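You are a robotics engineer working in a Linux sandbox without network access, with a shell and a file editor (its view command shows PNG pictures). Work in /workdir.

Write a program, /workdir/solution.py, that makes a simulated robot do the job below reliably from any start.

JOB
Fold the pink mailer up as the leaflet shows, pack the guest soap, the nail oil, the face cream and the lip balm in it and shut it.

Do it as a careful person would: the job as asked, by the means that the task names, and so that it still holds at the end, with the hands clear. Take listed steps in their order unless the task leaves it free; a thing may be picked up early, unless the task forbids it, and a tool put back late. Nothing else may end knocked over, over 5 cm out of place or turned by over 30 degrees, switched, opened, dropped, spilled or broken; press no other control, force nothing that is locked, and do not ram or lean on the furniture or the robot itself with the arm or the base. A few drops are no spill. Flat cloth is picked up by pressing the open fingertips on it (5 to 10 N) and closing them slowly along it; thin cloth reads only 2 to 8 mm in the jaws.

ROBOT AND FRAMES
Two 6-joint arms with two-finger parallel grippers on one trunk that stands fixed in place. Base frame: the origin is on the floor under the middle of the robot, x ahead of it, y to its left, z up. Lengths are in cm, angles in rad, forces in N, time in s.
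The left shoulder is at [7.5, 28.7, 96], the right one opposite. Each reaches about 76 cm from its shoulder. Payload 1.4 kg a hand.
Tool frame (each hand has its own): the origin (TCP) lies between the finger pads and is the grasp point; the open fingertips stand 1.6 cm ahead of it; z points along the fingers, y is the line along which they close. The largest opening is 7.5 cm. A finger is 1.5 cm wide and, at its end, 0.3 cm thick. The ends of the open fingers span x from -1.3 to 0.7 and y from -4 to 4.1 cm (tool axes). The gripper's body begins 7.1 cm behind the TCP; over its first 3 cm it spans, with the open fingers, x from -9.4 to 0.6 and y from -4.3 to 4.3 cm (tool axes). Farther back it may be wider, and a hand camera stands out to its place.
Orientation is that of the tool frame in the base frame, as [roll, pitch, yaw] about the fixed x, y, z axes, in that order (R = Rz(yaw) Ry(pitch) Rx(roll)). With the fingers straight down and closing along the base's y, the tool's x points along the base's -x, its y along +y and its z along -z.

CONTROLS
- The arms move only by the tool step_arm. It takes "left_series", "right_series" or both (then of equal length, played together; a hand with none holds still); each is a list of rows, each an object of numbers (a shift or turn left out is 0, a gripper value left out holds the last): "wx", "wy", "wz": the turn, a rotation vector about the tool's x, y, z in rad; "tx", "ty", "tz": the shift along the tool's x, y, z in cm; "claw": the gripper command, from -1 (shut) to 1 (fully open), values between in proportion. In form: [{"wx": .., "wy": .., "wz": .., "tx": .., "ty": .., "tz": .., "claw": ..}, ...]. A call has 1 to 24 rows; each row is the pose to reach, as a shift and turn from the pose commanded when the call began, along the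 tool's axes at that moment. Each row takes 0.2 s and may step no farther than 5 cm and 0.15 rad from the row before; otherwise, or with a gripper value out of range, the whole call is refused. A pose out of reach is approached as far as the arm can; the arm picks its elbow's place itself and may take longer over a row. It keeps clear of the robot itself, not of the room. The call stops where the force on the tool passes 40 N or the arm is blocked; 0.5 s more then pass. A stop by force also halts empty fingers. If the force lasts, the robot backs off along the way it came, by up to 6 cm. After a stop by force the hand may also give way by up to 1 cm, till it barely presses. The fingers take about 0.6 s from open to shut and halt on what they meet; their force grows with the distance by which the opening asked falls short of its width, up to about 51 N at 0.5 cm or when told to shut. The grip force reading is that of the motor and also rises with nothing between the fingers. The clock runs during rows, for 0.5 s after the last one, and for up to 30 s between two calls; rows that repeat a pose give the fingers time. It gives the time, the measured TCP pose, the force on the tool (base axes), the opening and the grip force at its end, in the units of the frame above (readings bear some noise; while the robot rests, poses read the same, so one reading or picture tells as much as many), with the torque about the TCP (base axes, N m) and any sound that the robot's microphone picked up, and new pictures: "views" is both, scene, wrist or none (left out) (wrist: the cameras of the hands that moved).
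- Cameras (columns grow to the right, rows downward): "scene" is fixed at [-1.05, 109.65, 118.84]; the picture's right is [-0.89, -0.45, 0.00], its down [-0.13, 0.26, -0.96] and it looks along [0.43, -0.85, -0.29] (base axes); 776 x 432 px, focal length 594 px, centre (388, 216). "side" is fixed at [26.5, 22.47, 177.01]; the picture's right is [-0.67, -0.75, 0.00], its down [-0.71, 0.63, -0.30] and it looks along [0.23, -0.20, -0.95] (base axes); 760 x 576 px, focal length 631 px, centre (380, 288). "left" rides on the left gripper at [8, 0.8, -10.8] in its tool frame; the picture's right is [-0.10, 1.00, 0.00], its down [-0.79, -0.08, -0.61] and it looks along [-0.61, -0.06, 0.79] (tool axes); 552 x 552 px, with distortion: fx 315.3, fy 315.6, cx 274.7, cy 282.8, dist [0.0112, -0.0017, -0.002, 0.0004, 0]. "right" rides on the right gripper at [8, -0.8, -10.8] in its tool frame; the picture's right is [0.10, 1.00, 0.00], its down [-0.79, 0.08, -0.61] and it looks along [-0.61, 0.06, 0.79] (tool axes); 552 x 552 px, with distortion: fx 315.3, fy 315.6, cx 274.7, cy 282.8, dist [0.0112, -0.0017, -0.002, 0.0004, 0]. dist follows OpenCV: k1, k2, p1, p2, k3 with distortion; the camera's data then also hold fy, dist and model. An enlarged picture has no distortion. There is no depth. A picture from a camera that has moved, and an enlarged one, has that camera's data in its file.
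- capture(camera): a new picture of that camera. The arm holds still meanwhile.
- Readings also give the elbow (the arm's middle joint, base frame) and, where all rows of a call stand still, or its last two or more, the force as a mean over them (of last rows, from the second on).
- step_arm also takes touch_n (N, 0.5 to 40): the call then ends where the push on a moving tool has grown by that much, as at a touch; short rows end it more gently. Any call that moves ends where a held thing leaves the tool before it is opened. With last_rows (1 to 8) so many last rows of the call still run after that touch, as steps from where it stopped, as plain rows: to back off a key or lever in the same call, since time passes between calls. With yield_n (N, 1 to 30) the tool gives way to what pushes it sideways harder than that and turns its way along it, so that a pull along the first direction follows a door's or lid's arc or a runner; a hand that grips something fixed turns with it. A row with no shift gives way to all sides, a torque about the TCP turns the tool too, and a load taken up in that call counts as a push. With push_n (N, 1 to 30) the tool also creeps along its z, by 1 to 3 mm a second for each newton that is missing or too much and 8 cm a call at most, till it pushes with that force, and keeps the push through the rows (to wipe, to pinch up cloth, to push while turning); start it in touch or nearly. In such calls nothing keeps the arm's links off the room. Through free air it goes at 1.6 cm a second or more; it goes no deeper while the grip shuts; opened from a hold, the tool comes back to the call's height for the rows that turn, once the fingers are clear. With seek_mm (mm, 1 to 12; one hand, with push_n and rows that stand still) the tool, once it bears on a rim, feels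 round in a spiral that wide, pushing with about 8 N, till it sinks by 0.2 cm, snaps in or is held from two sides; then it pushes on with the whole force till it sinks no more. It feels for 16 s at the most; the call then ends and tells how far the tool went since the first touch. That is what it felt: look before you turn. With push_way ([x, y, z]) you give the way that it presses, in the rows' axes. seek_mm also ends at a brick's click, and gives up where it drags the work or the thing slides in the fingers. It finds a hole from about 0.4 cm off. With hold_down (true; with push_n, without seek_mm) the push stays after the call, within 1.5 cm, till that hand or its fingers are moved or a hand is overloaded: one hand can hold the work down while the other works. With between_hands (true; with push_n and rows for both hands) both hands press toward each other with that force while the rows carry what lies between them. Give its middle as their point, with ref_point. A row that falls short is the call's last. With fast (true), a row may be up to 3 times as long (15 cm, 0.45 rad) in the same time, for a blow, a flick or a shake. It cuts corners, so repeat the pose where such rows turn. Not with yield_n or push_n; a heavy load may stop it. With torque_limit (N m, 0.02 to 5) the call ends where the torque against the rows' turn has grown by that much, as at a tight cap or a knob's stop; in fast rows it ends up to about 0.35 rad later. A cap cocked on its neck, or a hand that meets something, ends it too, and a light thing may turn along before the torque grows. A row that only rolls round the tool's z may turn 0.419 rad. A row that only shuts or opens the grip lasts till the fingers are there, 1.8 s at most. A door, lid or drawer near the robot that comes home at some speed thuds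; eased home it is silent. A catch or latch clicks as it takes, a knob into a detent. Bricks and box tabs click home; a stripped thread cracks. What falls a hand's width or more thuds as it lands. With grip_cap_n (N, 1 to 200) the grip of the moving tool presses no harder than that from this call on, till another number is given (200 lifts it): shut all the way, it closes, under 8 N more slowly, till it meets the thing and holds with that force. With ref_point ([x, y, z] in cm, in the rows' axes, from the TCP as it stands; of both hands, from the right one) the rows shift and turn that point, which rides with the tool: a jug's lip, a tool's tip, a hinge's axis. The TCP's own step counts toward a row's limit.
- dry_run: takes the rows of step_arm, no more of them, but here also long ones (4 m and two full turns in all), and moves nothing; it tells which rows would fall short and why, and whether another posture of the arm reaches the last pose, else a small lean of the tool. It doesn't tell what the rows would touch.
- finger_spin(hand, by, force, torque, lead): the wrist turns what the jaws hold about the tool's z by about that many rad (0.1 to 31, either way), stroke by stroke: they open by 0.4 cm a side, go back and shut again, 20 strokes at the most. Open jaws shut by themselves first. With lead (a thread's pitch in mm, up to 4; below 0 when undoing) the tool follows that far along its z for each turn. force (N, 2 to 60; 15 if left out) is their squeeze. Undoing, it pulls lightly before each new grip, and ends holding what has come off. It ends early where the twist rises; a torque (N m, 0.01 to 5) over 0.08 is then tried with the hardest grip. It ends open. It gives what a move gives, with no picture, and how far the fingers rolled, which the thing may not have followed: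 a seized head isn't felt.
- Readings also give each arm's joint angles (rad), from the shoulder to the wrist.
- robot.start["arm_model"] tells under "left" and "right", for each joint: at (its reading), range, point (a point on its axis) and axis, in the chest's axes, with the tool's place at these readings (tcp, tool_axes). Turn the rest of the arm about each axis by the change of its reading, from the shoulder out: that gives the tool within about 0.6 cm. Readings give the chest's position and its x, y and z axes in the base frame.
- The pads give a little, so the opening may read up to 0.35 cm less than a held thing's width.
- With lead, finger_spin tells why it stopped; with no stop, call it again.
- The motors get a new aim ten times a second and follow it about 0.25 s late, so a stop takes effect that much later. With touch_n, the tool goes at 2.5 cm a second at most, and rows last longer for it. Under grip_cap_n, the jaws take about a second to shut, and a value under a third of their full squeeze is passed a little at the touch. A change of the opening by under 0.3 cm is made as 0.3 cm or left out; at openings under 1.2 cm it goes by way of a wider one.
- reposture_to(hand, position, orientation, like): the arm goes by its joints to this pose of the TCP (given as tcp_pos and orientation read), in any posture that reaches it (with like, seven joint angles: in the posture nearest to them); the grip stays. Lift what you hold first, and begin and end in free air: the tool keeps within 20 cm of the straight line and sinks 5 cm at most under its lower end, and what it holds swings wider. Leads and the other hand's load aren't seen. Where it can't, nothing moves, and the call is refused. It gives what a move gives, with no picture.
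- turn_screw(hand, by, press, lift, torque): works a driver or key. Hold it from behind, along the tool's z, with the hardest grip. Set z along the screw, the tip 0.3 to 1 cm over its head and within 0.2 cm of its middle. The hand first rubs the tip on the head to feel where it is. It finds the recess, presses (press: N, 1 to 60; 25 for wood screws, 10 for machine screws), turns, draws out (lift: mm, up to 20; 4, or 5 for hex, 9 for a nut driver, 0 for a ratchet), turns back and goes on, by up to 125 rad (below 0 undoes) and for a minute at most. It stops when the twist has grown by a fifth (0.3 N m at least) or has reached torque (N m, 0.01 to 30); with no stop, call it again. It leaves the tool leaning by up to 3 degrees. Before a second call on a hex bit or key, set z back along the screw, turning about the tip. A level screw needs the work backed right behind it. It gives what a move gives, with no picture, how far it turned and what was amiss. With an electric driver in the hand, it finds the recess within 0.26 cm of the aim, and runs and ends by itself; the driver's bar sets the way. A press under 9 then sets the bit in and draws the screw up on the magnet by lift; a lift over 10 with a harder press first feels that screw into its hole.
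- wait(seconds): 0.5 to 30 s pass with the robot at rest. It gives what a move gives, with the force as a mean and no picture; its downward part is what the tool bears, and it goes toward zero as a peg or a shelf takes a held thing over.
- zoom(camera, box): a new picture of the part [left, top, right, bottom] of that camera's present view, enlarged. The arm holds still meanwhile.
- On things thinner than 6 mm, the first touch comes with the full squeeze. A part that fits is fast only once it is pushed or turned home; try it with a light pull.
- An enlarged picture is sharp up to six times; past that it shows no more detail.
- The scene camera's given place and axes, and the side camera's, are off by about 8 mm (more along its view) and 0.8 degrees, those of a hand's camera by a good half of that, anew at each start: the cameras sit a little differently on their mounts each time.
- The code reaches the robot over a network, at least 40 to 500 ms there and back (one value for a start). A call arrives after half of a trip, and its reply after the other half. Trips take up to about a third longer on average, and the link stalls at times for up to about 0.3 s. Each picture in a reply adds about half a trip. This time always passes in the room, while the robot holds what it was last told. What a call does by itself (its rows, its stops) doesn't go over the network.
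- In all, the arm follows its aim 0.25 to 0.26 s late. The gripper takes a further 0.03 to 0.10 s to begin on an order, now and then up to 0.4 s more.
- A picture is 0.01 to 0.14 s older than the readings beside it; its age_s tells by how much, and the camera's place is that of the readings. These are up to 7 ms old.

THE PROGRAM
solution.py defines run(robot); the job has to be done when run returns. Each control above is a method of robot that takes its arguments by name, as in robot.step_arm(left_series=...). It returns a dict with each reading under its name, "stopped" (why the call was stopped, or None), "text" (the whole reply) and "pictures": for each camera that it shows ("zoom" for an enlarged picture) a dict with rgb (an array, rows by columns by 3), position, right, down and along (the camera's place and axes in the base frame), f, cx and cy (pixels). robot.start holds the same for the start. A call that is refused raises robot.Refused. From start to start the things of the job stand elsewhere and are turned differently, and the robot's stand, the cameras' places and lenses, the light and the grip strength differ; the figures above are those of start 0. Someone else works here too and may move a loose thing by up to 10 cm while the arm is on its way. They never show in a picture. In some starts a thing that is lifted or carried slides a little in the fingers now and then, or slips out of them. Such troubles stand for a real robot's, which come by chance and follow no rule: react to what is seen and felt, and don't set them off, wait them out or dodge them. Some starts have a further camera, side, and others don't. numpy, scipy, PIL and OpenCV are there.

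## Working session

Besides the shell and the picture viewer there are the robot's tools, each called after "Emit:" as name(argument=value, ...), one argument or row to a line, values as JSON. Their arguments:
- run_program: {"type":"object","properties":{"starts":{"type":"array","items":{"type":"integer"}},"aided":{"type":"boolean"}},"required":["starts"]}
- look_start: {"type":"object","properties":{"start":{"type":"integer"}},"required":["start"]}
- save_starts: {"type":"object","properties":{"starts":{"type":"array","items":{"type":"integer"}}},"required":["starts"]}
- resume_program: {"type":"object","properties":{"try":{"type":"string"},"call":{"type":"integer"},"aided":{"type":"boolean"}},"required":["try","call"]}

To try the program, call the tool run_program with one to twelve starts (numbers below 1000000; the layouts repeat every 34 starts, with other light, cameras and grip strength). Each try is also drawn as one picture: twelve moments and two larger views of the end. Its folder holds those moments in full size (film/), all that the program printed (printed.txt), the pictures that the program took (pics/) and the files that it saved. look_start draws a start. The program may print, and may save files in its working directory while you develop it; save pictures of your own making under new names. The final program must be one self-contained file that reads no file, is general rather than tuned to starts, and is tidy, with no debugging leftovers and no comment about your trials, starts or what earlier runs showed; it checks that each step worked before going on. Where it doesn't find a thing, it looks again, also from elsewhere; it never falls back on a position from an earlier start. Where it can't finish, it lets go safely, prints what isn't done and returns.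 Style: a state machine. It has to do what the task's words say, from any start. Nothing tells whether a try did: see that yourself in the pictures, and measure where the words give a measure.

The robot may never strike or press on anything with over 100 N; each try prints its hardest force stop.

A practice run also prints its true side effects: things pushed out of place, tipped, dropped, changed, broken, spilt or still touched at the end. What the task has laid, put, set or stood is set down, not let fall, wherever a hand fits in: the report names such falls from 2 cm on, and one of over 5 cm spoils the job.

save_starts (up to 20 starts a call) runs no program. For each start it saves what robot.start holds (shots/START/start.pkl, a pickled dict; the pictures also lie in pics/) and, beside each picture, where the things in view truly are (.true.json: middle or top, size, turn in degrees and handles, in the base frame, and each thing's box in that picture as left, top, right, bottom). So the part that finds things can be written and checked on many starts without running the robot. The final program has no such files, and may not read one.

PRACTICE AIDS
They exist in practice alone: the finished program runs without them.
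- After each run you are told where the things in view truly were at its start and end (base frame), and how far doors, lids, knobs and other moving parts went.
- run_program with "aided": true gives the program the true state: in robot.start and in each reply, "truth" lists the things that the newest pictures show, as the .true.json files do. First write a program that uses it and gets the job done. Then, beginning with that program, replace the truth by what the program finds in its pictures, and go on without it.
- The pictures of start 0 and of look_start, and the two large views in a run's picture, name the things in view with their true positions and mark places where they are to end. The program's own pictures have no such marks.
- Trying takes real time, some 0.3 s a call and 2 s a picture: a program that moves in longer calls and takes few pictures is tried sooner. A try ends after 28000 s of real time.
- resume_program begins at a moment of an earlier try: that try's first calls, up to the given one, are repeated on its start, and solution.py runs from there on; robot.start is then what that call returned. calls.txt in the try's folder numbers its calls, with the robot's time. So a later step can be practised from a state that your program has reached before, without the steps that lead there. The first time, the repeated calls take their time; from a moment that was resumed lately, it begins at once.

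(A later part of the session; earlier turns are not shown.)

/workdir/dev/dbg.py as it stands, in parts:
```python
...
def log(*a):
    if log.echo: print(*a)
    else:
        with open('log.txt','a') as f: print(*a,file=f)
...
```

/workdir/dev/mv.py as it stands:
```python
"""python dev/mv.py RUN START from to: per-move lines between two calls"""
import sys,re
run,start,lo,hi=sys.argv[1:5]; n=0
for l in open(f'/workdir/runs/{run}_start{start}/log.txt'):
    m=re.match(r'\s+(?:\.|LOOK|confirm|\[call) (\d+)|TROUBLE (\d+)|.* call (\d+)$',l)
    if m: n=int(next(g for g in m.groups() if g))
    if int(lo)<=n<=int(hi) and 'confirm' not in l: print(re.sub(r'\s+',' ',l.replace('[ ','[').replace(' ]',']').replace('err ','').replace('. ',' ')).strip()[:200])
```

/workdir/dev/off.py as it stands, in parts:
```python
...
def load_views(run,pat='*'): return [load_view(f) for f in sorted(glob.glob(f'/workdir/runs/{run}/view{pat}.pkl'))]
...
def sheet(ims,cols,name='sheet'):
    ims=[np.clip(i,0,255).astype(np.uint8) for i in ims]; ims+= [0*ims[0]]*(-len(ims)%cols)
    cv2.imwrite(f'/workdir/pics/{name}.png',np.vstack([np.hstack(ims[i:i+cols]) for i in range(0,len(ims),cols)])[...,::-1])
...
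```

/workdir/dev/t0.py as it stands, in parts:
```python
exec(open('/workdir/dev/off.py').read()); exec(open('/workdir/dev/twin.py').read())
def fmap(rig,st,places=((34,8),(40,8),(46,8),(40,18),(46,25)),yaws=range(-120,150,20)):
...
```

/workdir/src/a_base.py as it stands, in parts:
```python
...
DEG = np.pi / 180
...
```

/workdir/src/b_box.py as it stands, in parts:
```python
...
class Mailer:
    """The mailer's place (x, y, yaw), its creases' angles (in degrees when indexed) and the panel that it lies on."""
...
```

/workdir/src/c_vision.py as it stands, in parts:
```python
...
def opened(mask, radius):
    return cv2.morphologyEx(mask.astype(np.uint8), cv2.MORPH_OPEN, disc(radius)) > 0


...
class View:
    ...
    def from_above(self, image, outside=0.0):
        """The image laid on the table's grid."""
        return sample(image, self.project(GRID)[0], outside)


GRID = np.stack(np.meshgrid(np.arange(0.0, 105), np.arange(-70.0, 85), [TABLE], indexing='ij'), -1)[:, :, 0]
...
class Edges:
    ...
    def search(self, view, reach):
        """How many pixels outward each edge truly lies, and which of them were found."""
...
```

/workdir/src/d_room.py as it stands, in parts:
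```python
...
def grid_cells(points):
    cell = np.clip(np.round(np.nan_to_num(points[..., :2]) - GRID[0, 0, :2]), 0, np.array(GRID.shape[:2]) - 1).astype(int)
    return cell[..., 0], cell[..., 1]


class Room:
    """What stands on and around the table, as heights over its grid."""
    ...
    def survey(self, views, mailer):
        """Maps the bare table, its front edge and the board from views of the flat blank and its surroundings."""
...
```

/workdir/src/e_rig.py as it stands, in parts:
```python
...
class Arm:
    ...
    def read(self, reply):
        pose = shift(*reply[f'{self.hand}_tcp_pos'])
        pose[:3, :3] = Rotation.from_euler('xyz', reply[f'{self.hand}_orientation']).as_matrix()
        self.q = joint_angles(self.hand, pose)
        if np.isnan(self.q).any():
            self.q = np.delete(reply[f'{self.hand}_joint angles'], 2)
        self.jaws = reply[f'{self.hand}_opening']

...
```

```bash
cd /workdir
python dev/mv.py 054 0 705 728; ls runs/054_start0/view7[01]*; cat dev/off.py | cut -c1-250
```

```text
LOOK 705 1958s n2 sh0.95 cpu2 (34.90 6.45 14.0) tuck=59 lw=88 rw=90
(0.19 -0.05 0.0)
-- shutting
plan left -0.58 [5.8,-2.7,17.6] up[4,6,7] cam[-3,8,-5] call 705
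710 l [0.3 0.3 0.3] F [-0 -2.9 -7.7] jaw 4.93
711 l [0.3 0.5 0.] F [-0.5 -2 -14.1] jaw 4.9
713 l [0.3 -0 0.1] F [-0.3 -0.6 -1.2] jaw 4.93
LOOK 717 1992s n2 sh0.90 cpu2 (36.04 6.84 16.1) lid=55 tuck=45 lw=105 rw=112
(-0.10 0.07 0.2) tuck=-3 lw=16 rw=22
-- shutting
plan left -0.00 [-4.3,2.2,12.6] up[-4,0,9] cam[0,10,0] call 717
722 l [-0.4 0.3 -0.8] F [0.2 -0.1 0.1] jaw 4.9
723 l [-0.9 0.7 -2.5] F [0.2 -0.2 0.2] jaw 4.9
TROUBLE 723 the left hand has lost the card
LOOK 728 2020s n2 sh0.93 cpu1 (40.43 7.71 14.0) lid=56 tuck=54 lw=103 rw=111
(0.21 0.04 0.2) lid=3 tuck=-7 lw=15 rw=21
-- shutting
plan left -0.00 [-4.3,-2.6,12.2] up[-5,0,9] cam[0,10,0] call 728
runs/054_start0/view704l.pkl
runs/054_start0/view705r.pkl
runs/054_start0/view708l.pkl
runs/054_start0/view716l.pkl
runs/054_start0/view717r.pkl
import glob,sys,time
for f in sorted(glob.glob('/workdir/src/[a-j]_*.py'))+['/workdir/dev/dbg.py']: exec(compile(open(f).read(),f,'exec'))
def load_view(f,bal=None):
    d=pickle.load(open(f,'rb')); p=dict(d['pic']); p['rgb']=cv2.imdecode(p['rgb'],-1); b=WhiteBalance(); b.counts=d['counts'].copy()
    o=d['other']; own=d['own'] if 'own' in d else apply(d['pose']@inv(MODELS[d['hand']].camera(d['q'])),arm_balls(MODELS[d['hand']],d['q'],d['jaws']))
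    v=View(p,b,d['hand'],d['q'],d['way'],d['pose'],np.r_[np.c_[own,BALL_RADII+.35][BEHIND_TIP<10],np.c_[o,BALL_RADII[:len(o)]+.5]]); v.d=d; v.name=f.split('/')[-1][4:-4]; return v
def load_views(run,pat='*'): return [load_view(f) for f in sorted(glob.glob(f'/workdir/runs/{run}/view{pat}.pkl'))]
def models(n=0):
    st=pickle.load(open(f'/workdir/shots/{n}/start.pkl','rb')); return {h:Arm(h,st).model for h in SIDE}
def sheet(ims,cols,name='sheet'):
    ims=[np.clip(i,0,255).astype(np.uint8) for i in ims]; ims+= [0*ims[0]]*(-len(ims)%cols)
    cv2.imwrite(f'/workdir/pics/{name}.png',np.vstack([np.hstack(ims[i:i+cols]) for i in range(0,len(ims),cols)])[...,::-1])
def overlay(v,m,k=1):
    im=cv2.resize(np.clip(v.rgb,0,255).astype(np.uint8),None,fx=k,fy=k); e=Edges(m,v)
    for p,o in zip(e.pixel,e.outline): cv2.circle(im,tuple(np.round(((p+.5)*k-.5)*8).astype(int).tolist()),6,(0,255,0) if o else (0,0,255),-1,cv2.LINE_AA,3)
    return im
MODELS=models()
log.echo=True
def load_looks(pat):
    """[(name, truth-seeded mailer, [view files])]"""
    out=[]
    for r in sorted(glob.glob(f'/workdir/runs/{pat}')):
        last=None
        for f in sorted(glob.glob(r+'/true*.pkl')):
            d=pickle.load(open(f,'rb')); g=glob.glob(f.replace('true','view')[:-4]+'?.pkl')
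            if not g: continue
            if last is None or (d['place']!=last).any() or int(f[-7:-4])>n+5: out.append((r[14:]+':'+f[-7:-4],Mailer(d['place'],d['angles']),[]))
            out[-1][2].append(g[0]); last=d['place']; n=int(f[-7:-4])
    return out
def shape_text(m): return brief({k:m[k] for k in NAMES})
```

```bash
cd /workdir && cat > dev/vs.py <<'E'
"""python dev/vs.py COLS W RUN:call,call ... : views cropped round the pink"""
exec(open('/workdir/dev/off.py').read()); cols,W=map(int,sys.argv[1:3]); ims=[]
for a in sys.argv[3:]:
    r,cs=a.split(':')
    for c in cs.split(','):
        v=load_views(r,f'{int(c):03d}?')[0]; lab,n=ndimage.label(opened(v.pink>.5,2)); ys,xs=np.nonzero(lab==np.bincount(lab.ravel())[1:].argmax()+1) if n else ([0,551],[0,551])
        s=min(max(np.ptp(xs),np.ptp(ys))+30,552); x,y=[int(np.clip((max(k)+min(k)-s)/2,0,552-s)) for k in (xs,ys)]
        im=cv2.resize(np.clip(v.rgb[y:y+s,x:x+s],0,255).astype(np.uint8),(W,W),interpolation=cv2.INTER_CUBIC); cv2.putText(im,v.name,(3,14),0,.5,(255,255,0),1); ims.append(im)
sheet(ims,cols)
E
python dev/vs.py 3 380 054_start0:705,716,717; grep -A8 "^-- shutting" runs/053*/log.txt runs/051*/log.txt | cut -c25-190 | head -30
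```

```text
:-- shutting
-    carry to (35.38 10.63 31.0) call 743
-     confirm 746 l (0.16 0.02 0.1) agree 643>643 sh0.78 true (0.08 0.01 0.1)
-      . 747 l err [-0.1 -0.1 -0.1] F [0.2 0.2 0.4] jaw 0.23 
-      . 748 l err [-0.2 -0.1 -0.2] F [0.3 0.2 0.7] jaw 0.23 
-      . 749 l err [-0.  -0.2  0. ] F [ 0.2 -0.1 -0.4] jaw 3.52 
-      . 750 l err [ 0.   0.2 -0.4] F [-0.4  0.   1.2] jaw 3.52 
-       -> (35.38 10.63 31.0)
-  LOOK 754 1592s n2 sh0.89 cpu1 (34.97 10.51 30.8)  tuck=57 lw=88 rw=91 

:-- shutting ()
-      82 l (34.64 11.34 10.8) front=91 back=89 lfe=90 li=86 rbe=90 ro=90 rt=93 ri=86 rw=90 err [-0.1 -0.1 -0.3] F [0.3 0.  0.4] jaw 0.23
-      84 l (34.51 11.49 54.2) front=90 back=89 lfe=90 li=86 rfe=90 rbe=90 ro=90 rt=93 ri=86 rw=90 err [ 0.   0.  -0.3] F [ 0.  -0.3  0.5] jaw 0.23
-      86 l (34.50 11.41 54.5) front=90 back=89 lfe=90 li=86 rfe=90 rbe=90 ro=90 rt=93 ri=86 rw=90 err [ 0.1 -0.1 -0.2] F [-0.2 -0.2  0.1] jaw 3.45
-      88 l (34.50 11.41 54.5) front=90 back=89 tuck=56 rfe=90 rbe=90 ro=90 rt=93 ri=86 rw=90 err [ 0.1  0.2 -0.5] F [-0.3 -0.5  1. ] jaw 3.45
-1242s  true (33.59 10.94 53.9) front=90 back=89 tuck=56 lfe=90 lbe=90 lo=90 lt=94 li=86 lw=86 rfe=90 rbe=90 ro=90 rt=93 ri=86 rw=90 | est  
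-     fit (0.12 0.06 0.2) lt=4 rw=3
-CHECKPOINT 94 
-   plan left -0.06 [5.6,-1.2,17.7] up[4,2,9] cam[-1,10,-1] call 94
```

View /workdir/pics/sheet.png

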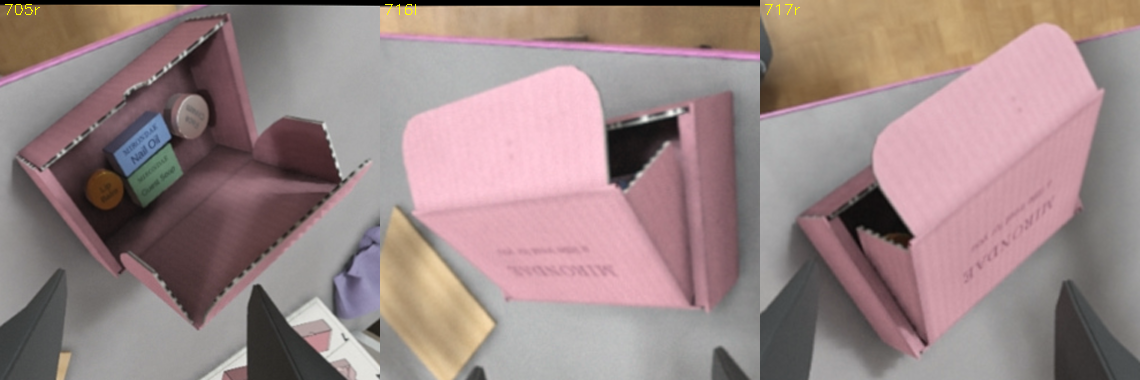

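```bash
cd /workdir && python dev/mv.py 053 18 754 800; python - <<'E'
import pickle
for f in ('runs/054_start0/view717r.pkl','runs/054_start0/view716l.pkl'):
    print([(t['name'][12:],t['now']) for t in pickle.load(open(f,'rb'))['truth'] if 'now' in t])
print([t for t in pickle.load(open(f,'rb'))['truth'] if t['name']=='pink mailer lid'])
E
```

```text
LOOK 754 1592s n2 sh0.89 cpu1 (34.97 10.51 30.8) tuck=57 lw=88 rw=91
(0.01 -0.08 -0.1)
plan left -0.15 [5.5,1.1,17.8] up[4,4,8] cam[-2,9,-3] call 754
760 l [0.2 0.2 -0.4] F [-0.8 1 -0.8] jaw 4.88
761 l [-0 0.4 -0.7] F [-0.8 1.4 -7.2] jaw 4.85
763 l [-0 0.2 -0.3] F [-0.2 0.8 2.] jaw 4.88
LOOK 769 1628s n2 sh0.90 cpu2 (34.66 10.54 30.7) lid=88 tuck=92 lw=75 rw=91
(0.05 -0.05 -0.1) lid=-3 lw=-14
END 771 1638.0 clicks 4 cpu 32 {'left': array([0.29, 0.7 , 0.42, 0.5 , 0.55, 0.44]), 'right': array([0.18, 0.73, 0.51, 0.56, 0.42, 0.36])}
[('left lid wing', 88.2), ('right lid wing', 89.7), ('tuck flap', 47.5), ('left wall top', 94.7), ('right wall top', 94.2), ('lid', 53.2), ('right front ear', 89.5), ('left outer wall', 89.6), ('left inner wall', 84.6), ('right outer wall', 89.6)]
[('left lid wing', 88.2), ('right lid wing', 89.7), ('tuck flap', 47.5), ('left wall top', 94.7), ('right wall top', 94.2), ('lid', 53.2), ('right front ear', 89.5), ('left outer wall', 89.6), ('left inner wall', 84.6), ('right outer wall', 89.6)]
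[{'name': 'pink mailer lid', 'centre': [37.0, 7.1, 83.1], 'moves': 'turns', 'axis': [0.28, -0.96, 0.0], 'pivot': [41.3, 8.3, 79.9], 'now': 53.2, 'shut_open': [90.0, 0.0]}]
```

```bash
cd /workdir && cat src/i_pack.py; python dev/mv.py 054 1 560 593 | cut -c1-260; grep -h "LOCATE\|TAKE" runs/054_start0/log.txt | cut -c1-230;  grep -h "LOCATE" runs/054_start1/log.txt | sed -n '6,10p' | cut -c1-230
```

```text
# ---------------------------------------------------------------- packing

GENTLY, FIRMLY = 8.0, 200.0  # N in a grip
RELEASE = 1.0  # how far the fingers open to let go


@dataclasses.dataclass
class Grips:
    """Ways to take a good: the tool's poses in its frame, the widths in the jaws, and their merits for each hand."""
    poses: np.ndarray
    widths: np.ndarray
    merits: dict


def goods_gaps(goods, balls, radii):
    return np.min([(good.distance(balls) - radii).min(-1) for good in goods] + [np.full(balls.shape[:-2], 9.0)], 0)


def putting_in(mailer, random, good, grips, packed):
    """The cartons are set down across the middle of the box, the jars at its ends. Each way has its spot and its grip."""
    chosen = random.choice(np.flatnonzero(np.isfinite(np.max(list(grips.merits.values()), 0))), 40000)
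    either, turned = random.choice([-1, 1], (2, len(chosen)))
    if good.round:
        u, v = random.uniform(-0.7, 1.3, len(chosen)), either * random.uniform(5.0, 5.5, len(chosen))
        yaws = random.normal(90 * turned, 12) * DEG - np.arctan2(grips.poses[chosen, 0, 1], -grips.poses[chosen, 1, 1])
    else:
        u, v = either * random.uniform(1.2, 2.6, len(chosen)) + 0.2, random.uniform(-0.15, 0.15, len(chosen))
        yaws = random.normal(90 * turned, 3) * DEG
    spots = shift(u, v, CARD) @ turn(EZ, yaws)
    rims = apply(spots, good.rim() * [1, 1, 0])
    fits = (rims[..., 0].min(1) > -3.8) & (goods_gaps(packed, rims, 0) > 0.6)
    stroke = Stroke(mailer, random, fits.sum(), held=False, behind=0.0, pace=0.6)
    stroke.spots, stroke.grips = spots[fits], chosen[fits]
    stroke.suits = {hand: merits[stroke.grips] for hand, merits in grips.merits.items()}
    tilt, widths = stroke.between(0, 14 * DEG), grips.widths[stroke.grips]
    poses = shift(u[fits], v[fits], CARD + 1.7 * tilt) @ turn(EY, -tilt) @ turn(EZ, yaws[fits]) @ grips.poses[stroke.grips]
    stroke.costs += tilt / 2
    for height, spread in ((7.3, 0), (3.5, 0), (0, 0), (0, RELEASE), (3.5, RELEASE), (7.3, RELEASE)):
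        stroke.add(pose=shift(-0.2 * max(height - 3.5, 0), 0, height) @ poses, opening=widths + spread)
    stroke.gaps = np.minimum(stroke.gaps, 3 * goods_gaps(packed, hand_balls(poses, widths + RELEASE), HAND_BALLS[:, 3]))
    return stroke


class Packer:
    """Finds the goods and puts them in the box."""

    def __init__(self, bench):
        self.bench, self.rig, self.goods = bench, bench.rig, list_goods()

    def outside(self, good):
        """The other goods that are known to lie outside the box."""
        return [other for other in self.goods if other is not good and other.pose is not None and not other.packed]

    def in_box(self, places):
        return panel_at(apply(inv(self.bench.mailer.pose), places)) == NAMES.index('base')

    def foot(self, places):
        """The height of what a good would stand on at these places."""
        return np.where(self.in_box(places), CARD, np.where(self.rig.room.free[grid_cells(places)], 0.0, BOARD))

    def haunts(self, good):
        """Where to look for a good: where it was, on the board, in the box, and then ever farther around."""
        room, box = self.rig.room, self.bench.mailer.pose[:3, 3]
        first = room.board if good.pose is None else good.pose[:3, 3]
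        others = GRID[24:70:15, 20:115:15][room.depth[24:70:15, 20:115:15] > 0]
        return [first, box, (first + box) / 2, room.board, *others[np.argsort(np.linalg.norm(others - first, axis=1))]]

    def locate(self, good):
        """Looks until two views agree on where a good lies; other goods that show are noted too."""
        rig, bench = self.rig, self.bench
        for target in self.haunts(good):
            hand = 'right' if target[1] < 10 else 'left'
            bench.park(OTHER[hand])
            with contextlib.suppress(Trouble):
                rig.face(hand, target, 29, bench.shapes(hand))
                views = [rig.view(hand)]
                found = {other: other.find(views, target, 17, self.foot, rig.random) for other in self.goods if not other.packed}
                for other, (pose, match) in found.items():
                    if match > 0.75:
                        other.pose = pose
                pose, match = found[good]
                if match > 0.55:
                    rig.face(hand, pose[:3, 3], 21, bench.shapes(hand))
                    pose, match = good.find([rig.view(hand)], pose[:3, 3], 2, self.foot, rig.random)
                    if match > 0.72:
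                        good.pose = pose
                        return rig.room.set_heights(rig.room.heights, [good, *self.outside(good)])
        raise Trouble(f'the {good.name} is not to be seen')

    def grips(self, good, count=1200):
        """Grips with the pads on a good's sides, rated for where it lies."""
        random = self.rig.random
        quarter, pitch = random.integers(0, 4, count), random.uniform(-56, 35, count)
        heading = 90 * quarter + good.round * random.uniform(0, 90, count)
        poses = turn(EZ, heading * DEG) @ hand_pose(spot(-0.15 - pitch / 70, 0, 0.45), 0, 0, pitch)
        merits = {}
        for hand, arm in self.rig.arms.items():
            q = arm.model.joints(shift(z=[0, 5.5]) @ (good.pose @ poses)[:, None])
            balls = np.nan_to_num(arm_balls(arm.model, q, WIDE))
            room = np.minimum(np.where(BEHIND_TIP < 9, balls[..., 2] - BALL_RADII - TABLE + 1, self.rig.room.gaps(balls) + 1).min(-1), body_gap(balls))
            things = goods_gaps([self.bench.mailer, *self.outside(good)], balls, BALL_RADII)
            merits[hand] = worth([(ease(q, 0.6).min(1) - 0.04) / 0.2, room.min(1) / 1.5, (things.min(1) - 0.3) / 1.5])
        return Grips(poses, np.array(good.size)[1 - quarter % 2], merits)

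    def take(self, good, hand, grip, width):
        """Takes a good and lifts it, after a last look from just above."""
        rig, arm = self.rig, self.rig.arms[hand]
        self.bench.park(OTHER[hand])
        rig.travel(hand, arm.model.joints(shift(z=5.5) @ good.pose @ grip), WIDE, self.bench.shapes(hand))
        pose, match = good.find([rig.view(hand)], good.pose[:3, 3], 2, self.foot, rig.random)
        change = as_six(inv(good.pose) @ pose)
        change[5] = 0 if good.round else wrap(2 * change[5]) / 2
        if match < 0.55 or np.linalg.norm(change * [1, 1, 0, 0, 0, 5]) > 1.5:
            raise Trouble(f'the {good.name} has been moved')
        good.pose = good.pose @ nudge(change)
        self.bench.follow(hand, shift(z=[5, 4, 3, 2.2, 1.4, 0.7, 0.2, 0, 0]) @ good.pose @ grip, WIDE)
        rig.grip(hand, 0.0, GENTLY)
        arm.load = apply(inv(grip), np.r_[good.rim(), good.rim() * [1, 1, 0]])
        self.check_hold(good, hand, width)
        self.bench.follow(hand, shift(z=[0.4, 1, 2, 3, 4, 5, 5.5]) @ good.pose @ grip, 0.0)
        self.check_hold(good, hand, width)

    def check_hold(self, good, hand, width):
        if abs(self.rig.arms[hand].jaws - width + 0.1) > 0.5:
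            raise Trouble(f'the {good.name} is not in the {hand} hand')

    def set_down(self, hand, down, up):
        """Lowers what a hand holds along some poses, lets go of it and rises along others; tells whether it was still there."""
        arm = self.rig.arms[hand]
        self.bench.follow(hand, np.r_[down, shift(z=[-0.2, -0.2]) @ down[-1]], 0.0)
        width, arm.load = arm.jaws, None
        self.rig.grip(hand, min(width + RELEASE, WIDE), GENTLY)
        self.bench.follow(hand, up, arm.opening)
        self.rig.grip(hand, min(arm.opening + 0.4, WIDE), FIRMLY)
        return width > 1

    def put_at(self, good, hand, grip, pose):
        """Sets a good down on the table or the board."""
        heights = np.r_[5.5:0:-0.7, 0]
        self.rig.travel(hand, self.rig.arms[hand].model.joints(shift(z=5.5) @ pose @ grip), 0.0, self.bench.shapes(hand))
        self.set_down(hand, shift(z=heights) @ pose @ grip, shift(z=heights[::-1]) @ pose @ grip)
        good.pose = pose

    @contextlib.contextmanager
    def holding(self, good, hand, grip, width):
        """Takes a good; on any trouble, it is put back if the hand still has it."""
        arm = self.rig.arms[hand]
        try:
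            self.take(good, hand, grip, width)
            yield
        except Trouble:
            if arm.load is not None and arm.jaws > 1 and tip_of(arm.pose)[2] > TABLE + 3:
                self.put_at(good, hand, grip, good.pose)
            elif arm.load is not None:
                self.set_down(hand, shift(z=[0.2]) @ arm.pose, shift(z=np.arange(1.0, 7)) @ arm.pose)
            raise

    def relay(self, good, grips):
        """Sets a good down on the bare table where both hands can take it in many ways."""
        room, random = self.rig.room, self.rig.random
        hand = max(SIDE, key=lambda hand: grips.merits[hand].max())
        best = grips.merits[hand].argmax()
        places = random.uniform([28, -30, -np.pi], [52, 5, np.pi], (3000, 3))
        poses = on_table(places)
        q = self.rig.arms[hand].model.joints(shift(z=[0, 5.5]) @ (poses @ grips.poses[best])[:, None])
        balls = np.nan_to_num(arm_balls(self.rig.arms[hand].model, q, WIDE))
        things = [self.bench.mailer, *self.outside(good)]
        gaps = np.min([room.gaps(balls).min(-1) + 1, body_gap(balls), goods_gaps(things, balls, BALL_RADII)], 0).min(1)
        bare = (room.near[(5, *grid_cells(places))] <= 0) * (room.depth[grid_cells(places)] - 5)
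        scores = worth([ease(q).min(1) / 0.3, gaps / 1.5, bare, goods_gaps(things, poses[:, None, :3, 3], 4) / 6]) + grips.merits[hand][best]
        if not np.isfinite(scores.max()):
            raise Trouble(f'the {good.name} is out of reach')
        with self.holding(good, hand, grips.poses[best], grips.widths[best]):
            self.put_at(good, hand, grips.poses[best], poses[np.argmax(scores - np.linalg.norm(places[:, :2] - [44, -12], axis=1) / 40)])

    def pack(self, good):
        """Puts a good in the box, or first brings the two to where that can be done."""
        bench = self.bench
        self.locate(good)
        if self.in_box(good.pose[None, :3, 3])[0]:
            good.pose, good.packed = inv(bench.mailer.pose) @ good.pose, True
            return
        grips = self.grips(good)
        if not np.isfinite(list(grips.merits.values())).any():
            raise Trouble(f'the {good.name} is out of reach')
        stroke = putting_in(bench.mailer, self.rig.random, good, grips, [other for other in self.goods if other.packed])
        before, plan = bench.mailer, bench.prepare(stroke, -1.3)
        if plan is not None:
            grip = stroke.grips[plan.way]
            down, up = (bench.placed([stroke.leg(plan.way, k) for k in keys])[0] for keys in ((1, 2), (4, 5)))
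            with self.holding(good, plan.hand, grips.poses[grip], grips.widths[grip]):
                bench.approach(plan.hand, bench.mailer.pose @ stroke.keys[0].pose[None, plan.way], 0.0)
                bench.confirm(plan.hand)
                self.check_hold(good, plan.hand, grips.widths[grip])
                good.packed = self.set_down(plan.hand, down, up)
            good.pose = stroke.spots[plan.way] if good.packed else bench.mailer.pose @ stroke.spots[plan.way]
            self.rig.room.set_heights(self.rig.room.heights, self.outside(good))
        elif bench.mailer is before:
            self.relay(good, grips)
TROUBLE 572 the face cream is out of reach
LOOK 576 1702s n2 sh0.87 cpu1 (43.21 18.59 -0.1)
(-0.03 -0.12 -0.2)
-- pack face cream
LOCATE 581 face cream [71.6 28.7 74.6] yaw 9 | true [41.6 -26.1 75.9] yaw -112.0 tilt 0 ['cream 0.76', 'balm 0.00', 'cream 0.75']
RELAY
TAKE 583 left [72.2,28.5,75.5] up[-7,3,6] cam[-6,2,-8] face cream [71.6 28.7 74.6] yaw 9 | true [41.6 -26.1 75.9] yaw -112.0 tilt 0 ['cream 0.57'] jaws 7.51 F 0.1
TROUBLE 583 the face cream has been moved
LOOK 587 1733s n2 sh0.92 cpu1 (43.39 18.69 -0.3)
(0.15 -0.02 -0.3)
-- pack face cream
LOCATE 592 face cream [78.3 25.5 74.6] yaw 110 | true [41.6 -26.1 75.9] yaw -112.0 tilt 0 ['cream 0.70', 'balm 0.00', 'cream 0.78']
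TROUBLE 592 the face cream is out of reach
  LOCATE 533 guest soap [ 48.2 -21.3  74.6] yaw 52 | true [ 48.2 -21.3  75.6] yaw 52.0 tilt 0 ['soap 0.00', 'oil 0.00', 'cream 0.68', 'balm 0.00', 'soap 0.00', 'oil 0.00', 'cream 0.65', 'balm 0.00', 'soap 0.00', 'oil 0.00', 'cream
  TAKE 538 right [48.4,-21.5,75.5] up[-6,4,7] cam[-5,4,-7] guest soap [ 48.  -21.2  74.6] yaw 52 | true [ 48.2 -21.3  75.6] yaw 52.0 tilt 0 ['soap 1.00'] jaws 5.38 F 10.9
  LOCATE 579 nail oil [ 61.  -20.9  74.6] yaw 51 | true [ 61.3 -20.9  75.8] yaw 51.0 tilt 0 ['oil 0.00', 'cream 0.65', 'balm 0.00', 'oil 0.00', 'cream 0.58', 'balm 0.00', 'oil 0.00', 'cream 0.46', 'balm 0.00', 'oil 0.00', 'cream 0
  TAKE 584 right [61.1,-20.9,75.3] up[-4,3,9] cam[-7,5,-5] nail oil [ 60.9 -20.8  74.6] yaw 52 | true [ 61.3 -20.9  75.8] yaw 51.0 tilt 0 ['oil 0.96'] jaws 5.52 F 11.1
  LOCATE 596 face cream [ 53.6 -14.5  74.6] yaw 125 | true [ 53.7 -14.5  75.9] yaw 51.0 tilt 0 ['cream 1.00', 'balm 1.00', 'cream 0.91']
  TAKE 601 right [53.6,-14.4,75.3] up[-1,3,9] cam[-3,9,-4] face cream [ 53.5 -14.2  74.6] yaw 125 | true [ 53.7 -14.5  75.9] yaw 51.0 tilt 0 ['cream 0.98'] jaws 3.53 F 9.5
  LOCATE 613 lip balm [ 56.  -27.7  74.6] yaw 10 | true [ 55.9 -27.7  75.4] yaw 51.0 tilt 0 ['balm 1.00', 'balm 1.00']
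  TAKE 618 right [55.7,-28.2,75.2] up[-1,-2,10] cam[-4,-9,-2] lip balm [ 55.7 -28.2  74.6] yaw 10 | true [ 55.9 -27.7  75.4] yaw 51.0 tilt 0 ['balm 0.96'] jaws 3.3 F 10.3
  LOCATE 601 face cream [78.6 24.6 74.6] yaw 92 | true [ 41.6 -26.1  75.9] yaw -112.0 tilt 0 ['cream 0.75', 'balm 0.00', 'cream 0.80']
  LOCATE 616 face cream [71.9 14.8 74.6] yaw 55 | true [ 41.6 -26.1  75.9] yaw -112.0 tilt 0 ['cream 0.76', 'balm 0.00', 'cream 0.66', 'cream 0.51', 'balm 0.00', 'cream 0.72', 'balm 0.00', 'cream 0.73']
  LOCATE 646 face cream [71.7 13.9 74.6] yaw 101 | true [ 41.6 -26.1  75.9] yaw -112.0 tilt 0 ['cream 0.70', 'balm 0.00', 'cream 0.65', 'cream 0.54', 'balm 0.00', 'cream 0.65', 'balm 0.00', 'cream 0.52', 'cream 0.49', 'balm 0.00',
  LOCATE 672 face cream [71.8 14.1 74.6] yaw 55 | true [ 41.6 -26.1  75.9] yaw -112.0 tilt 0 ['cream 0.66', 'balm 0.00', 'cream 0.70', 'cream 0.70', 'balm 0.00', 'cream 0.66', 'cream 0.66', 'balm 0.00', 'cream 0.57', 'cream 0.57',
  LOCATE 701 face cream [75.  28.9 74.6] yaw 44 | true [ 41.6 -26.1  75.9] yaw -112.0 tilt 0 ['cream 0.77', 'balm 0.00', 'cream 0.66', 'cream 0.55', 'balm 0.00', 'cream 0.70', 'balm 0.00', 'cream 0.69', 'cream 0.56', 'balm 0.00', 
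```

```bash
cd /workdir && cat src/c_wares.py | sed -n '3,76p'; cat > /tmp/rm.py <<'E'
exec(open('/workdir/dev/off.py').read()); ims=[]
for s in (0,1,2,3,4,15):
    r=f'054_start{s}'; l=open(f'runs/{r}/log.txt').read().split('SURVEY ')[1]; n=int(l.split()[0]); p=np.array(re.search(r'est \((.*?)\)',l)[1].split(),float)*[1,1,DEG]
    V=[v for v in load_views(r,'0[0-6]??') if int(v.name[:3])<=n]; room=Room(); room.survey(V,Mailer(p)); wood=sum(v.from_above(v.wood) for v in V)
    im=np.stack([np.minimum(wood,4)*60,room.free*140,(room.heights>8)*200],-1); c=grid_cells(room.board); im[c[0]-1:c[0]+2,c[1]-1:c[1]+2]=255
    ims.append(cv2.resize(im[::-1,::-1].astype(np.uint8),None,fx=2,fy=2,interpolation=0)); print(s,room.board)
sheet(ims,3); print(GRID[0,0],GRID[-1,-1])
E
python /tmp/rm.py
```

```text
# ---------------------------------------------------------------- the goods

BOARD = 0.6
GLARE = 190  # the brightness from which on a glossy top loses its tint


@dataclasses.dataclass(eq=False)
class Good:
    """A thing to pack, and the tints of its top. The pose is that of its foot; once packed, in the mailer's frame."""
    name: str
    size: tuple
    red: tuple
    blue: tuple
    pose: np.ndarray = None
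    packed: bool = False

    @property
    def round(self):
        return self.size[0] == self.size[1]

    def rim(self, margin=0.0):
        """Points around the top, so far outside it."""
        angles = np.arange(7.5, 360, 15) * DEG
        ring = np.c_[np.cos(angles), np.sin(angles)]
        ring = ring if self.round else ring / np.abs(ring).max(1, keepdims=True)
        return np.c_[ring * (np.array(self.size[:2]) / 2 + margin), np.full(len(ring), self.size[2])]

    def beside(self, points):
        """How far points are from the good when seen from above."""
        level = np.abs(apply(inv(self.pose), points)[..., :2])
        return np.linalg.norm(level, axis=-1) - self.size[0] / 2 if self.round else (level - np.array(self.size[:2]) / 2).max(-1)

    def distance(self, points):
        return np.maximum(self.beside(points), points[..., 2] - self.pose[2, 3] - self.size[2])

    def tinted(self, colours):
        red, blue = (np.log((colours[..., k] + 2) / (colours[..., 1] + 2)) for k in (0, 2))
        return (red > self.red[0]) & (red < self.red[1]) & (blue > self.blue[0]) & (blue < self.blue[1])

    def match(self, view, poses):
        """For each pose, how well the view shows the good's tint and the edge of its top or foot there, from 0 to 1."""
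        def colours(margin, level):
            return sample(view.smooth, view.project(apply(poses, self.rim(margin) * [1, 1, level]))[0])

        def edges(level):
            inner, outer = colours(-0.22, level), colours(0.22, level)
            step = np.minimum(np.abs(np.log((inner + 5) / (outer + 5))).max(-1) / 0.25, 1)
            return (0.2 + 0.8 * step * (outer.max(-1) > 70)) * (self.tinted(inner) | (inner.min(-1) > GLARE))

        near = apply(inv(poses), view.pose[None, :3, 3])[:, 0, :2] @ self.rim()[:, :2].T > 0
        tint = self.tinted(colours(-0.5, 1)).mean(-1) + (near * self.tinted(colours(0, 0.5))).mean(-1)
        return np.minimum(tint / 0.6, 1) * np.maximum(edges(1), 0.8 * near * edges(0)).mean(-1)

    def find(self, views, near, radius, foot, random):
        """The pose within a radius at which the views show the good best, and its worst match; `foot` gives the ground's height."""
        pixels = np.argwhere((self.tinted(views[-1].smooth) & ~views[-1].hidden)[::3, ::3])[:, ::-1] * 3
        points = views[-1].on_level(pixels, TABLE + BOARD + self.size[2])
        points = np.r_[points[np.linalg.norm((points - near)[:, :2], axis=1) < radius], [near]]
        places = np.c_[np.resize(points[:, :2], (np.clip(len(points), 4000, 30000), 2))]
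        places = np.c_[places, random.uniform(0, np.pi, len(places))]
        for spread in (0.5, 0.3, 0.15, 0):
            poses = shift(z=foot(places)) @ on_table(places)
            matches = np.array([self.match(view, poses) for view in views])
            order = np.argsort(-matches.sum(0))
            best = places[order[:1 if spread > 0.2 else 20]].mean(0)
            places = best + random.normal(0, [spread, spread, spread / 3], (600, 3))
        return shift(z=foot(places)[0]) @ on_table(best), matches[:, order[0]].min()


def list_goods():
    return [Good('guest soap', (5.4, 3.4, 2.0), (-0.7, -0.11), (-0.5, 0.02)),
            Good('nail oil', (5.6, 2.4, 2.4), (-0.7, 0.03), (0.15, 0.8)),
            Good('face cream', (3.6, 3.6, 2.6), (-0.09, 0.12), (-0.16, 0.13)),
            Good('lip balm', (3.4, 3.4, 1.7), (0.0, 0.55), (-4.0, -0.58))]
0 [52.82 71.48 74.  ]
1 [47.07 36.56 74.  ]
2 [ 46.3  -16.22  74.  ]
3 [58.68 55.2  74.  ]
4 [56.09 50.36 74.  ]
15 [42.9  40.22 74.  ]
[  0. -70.  74.] [104.  84.  74.]
```

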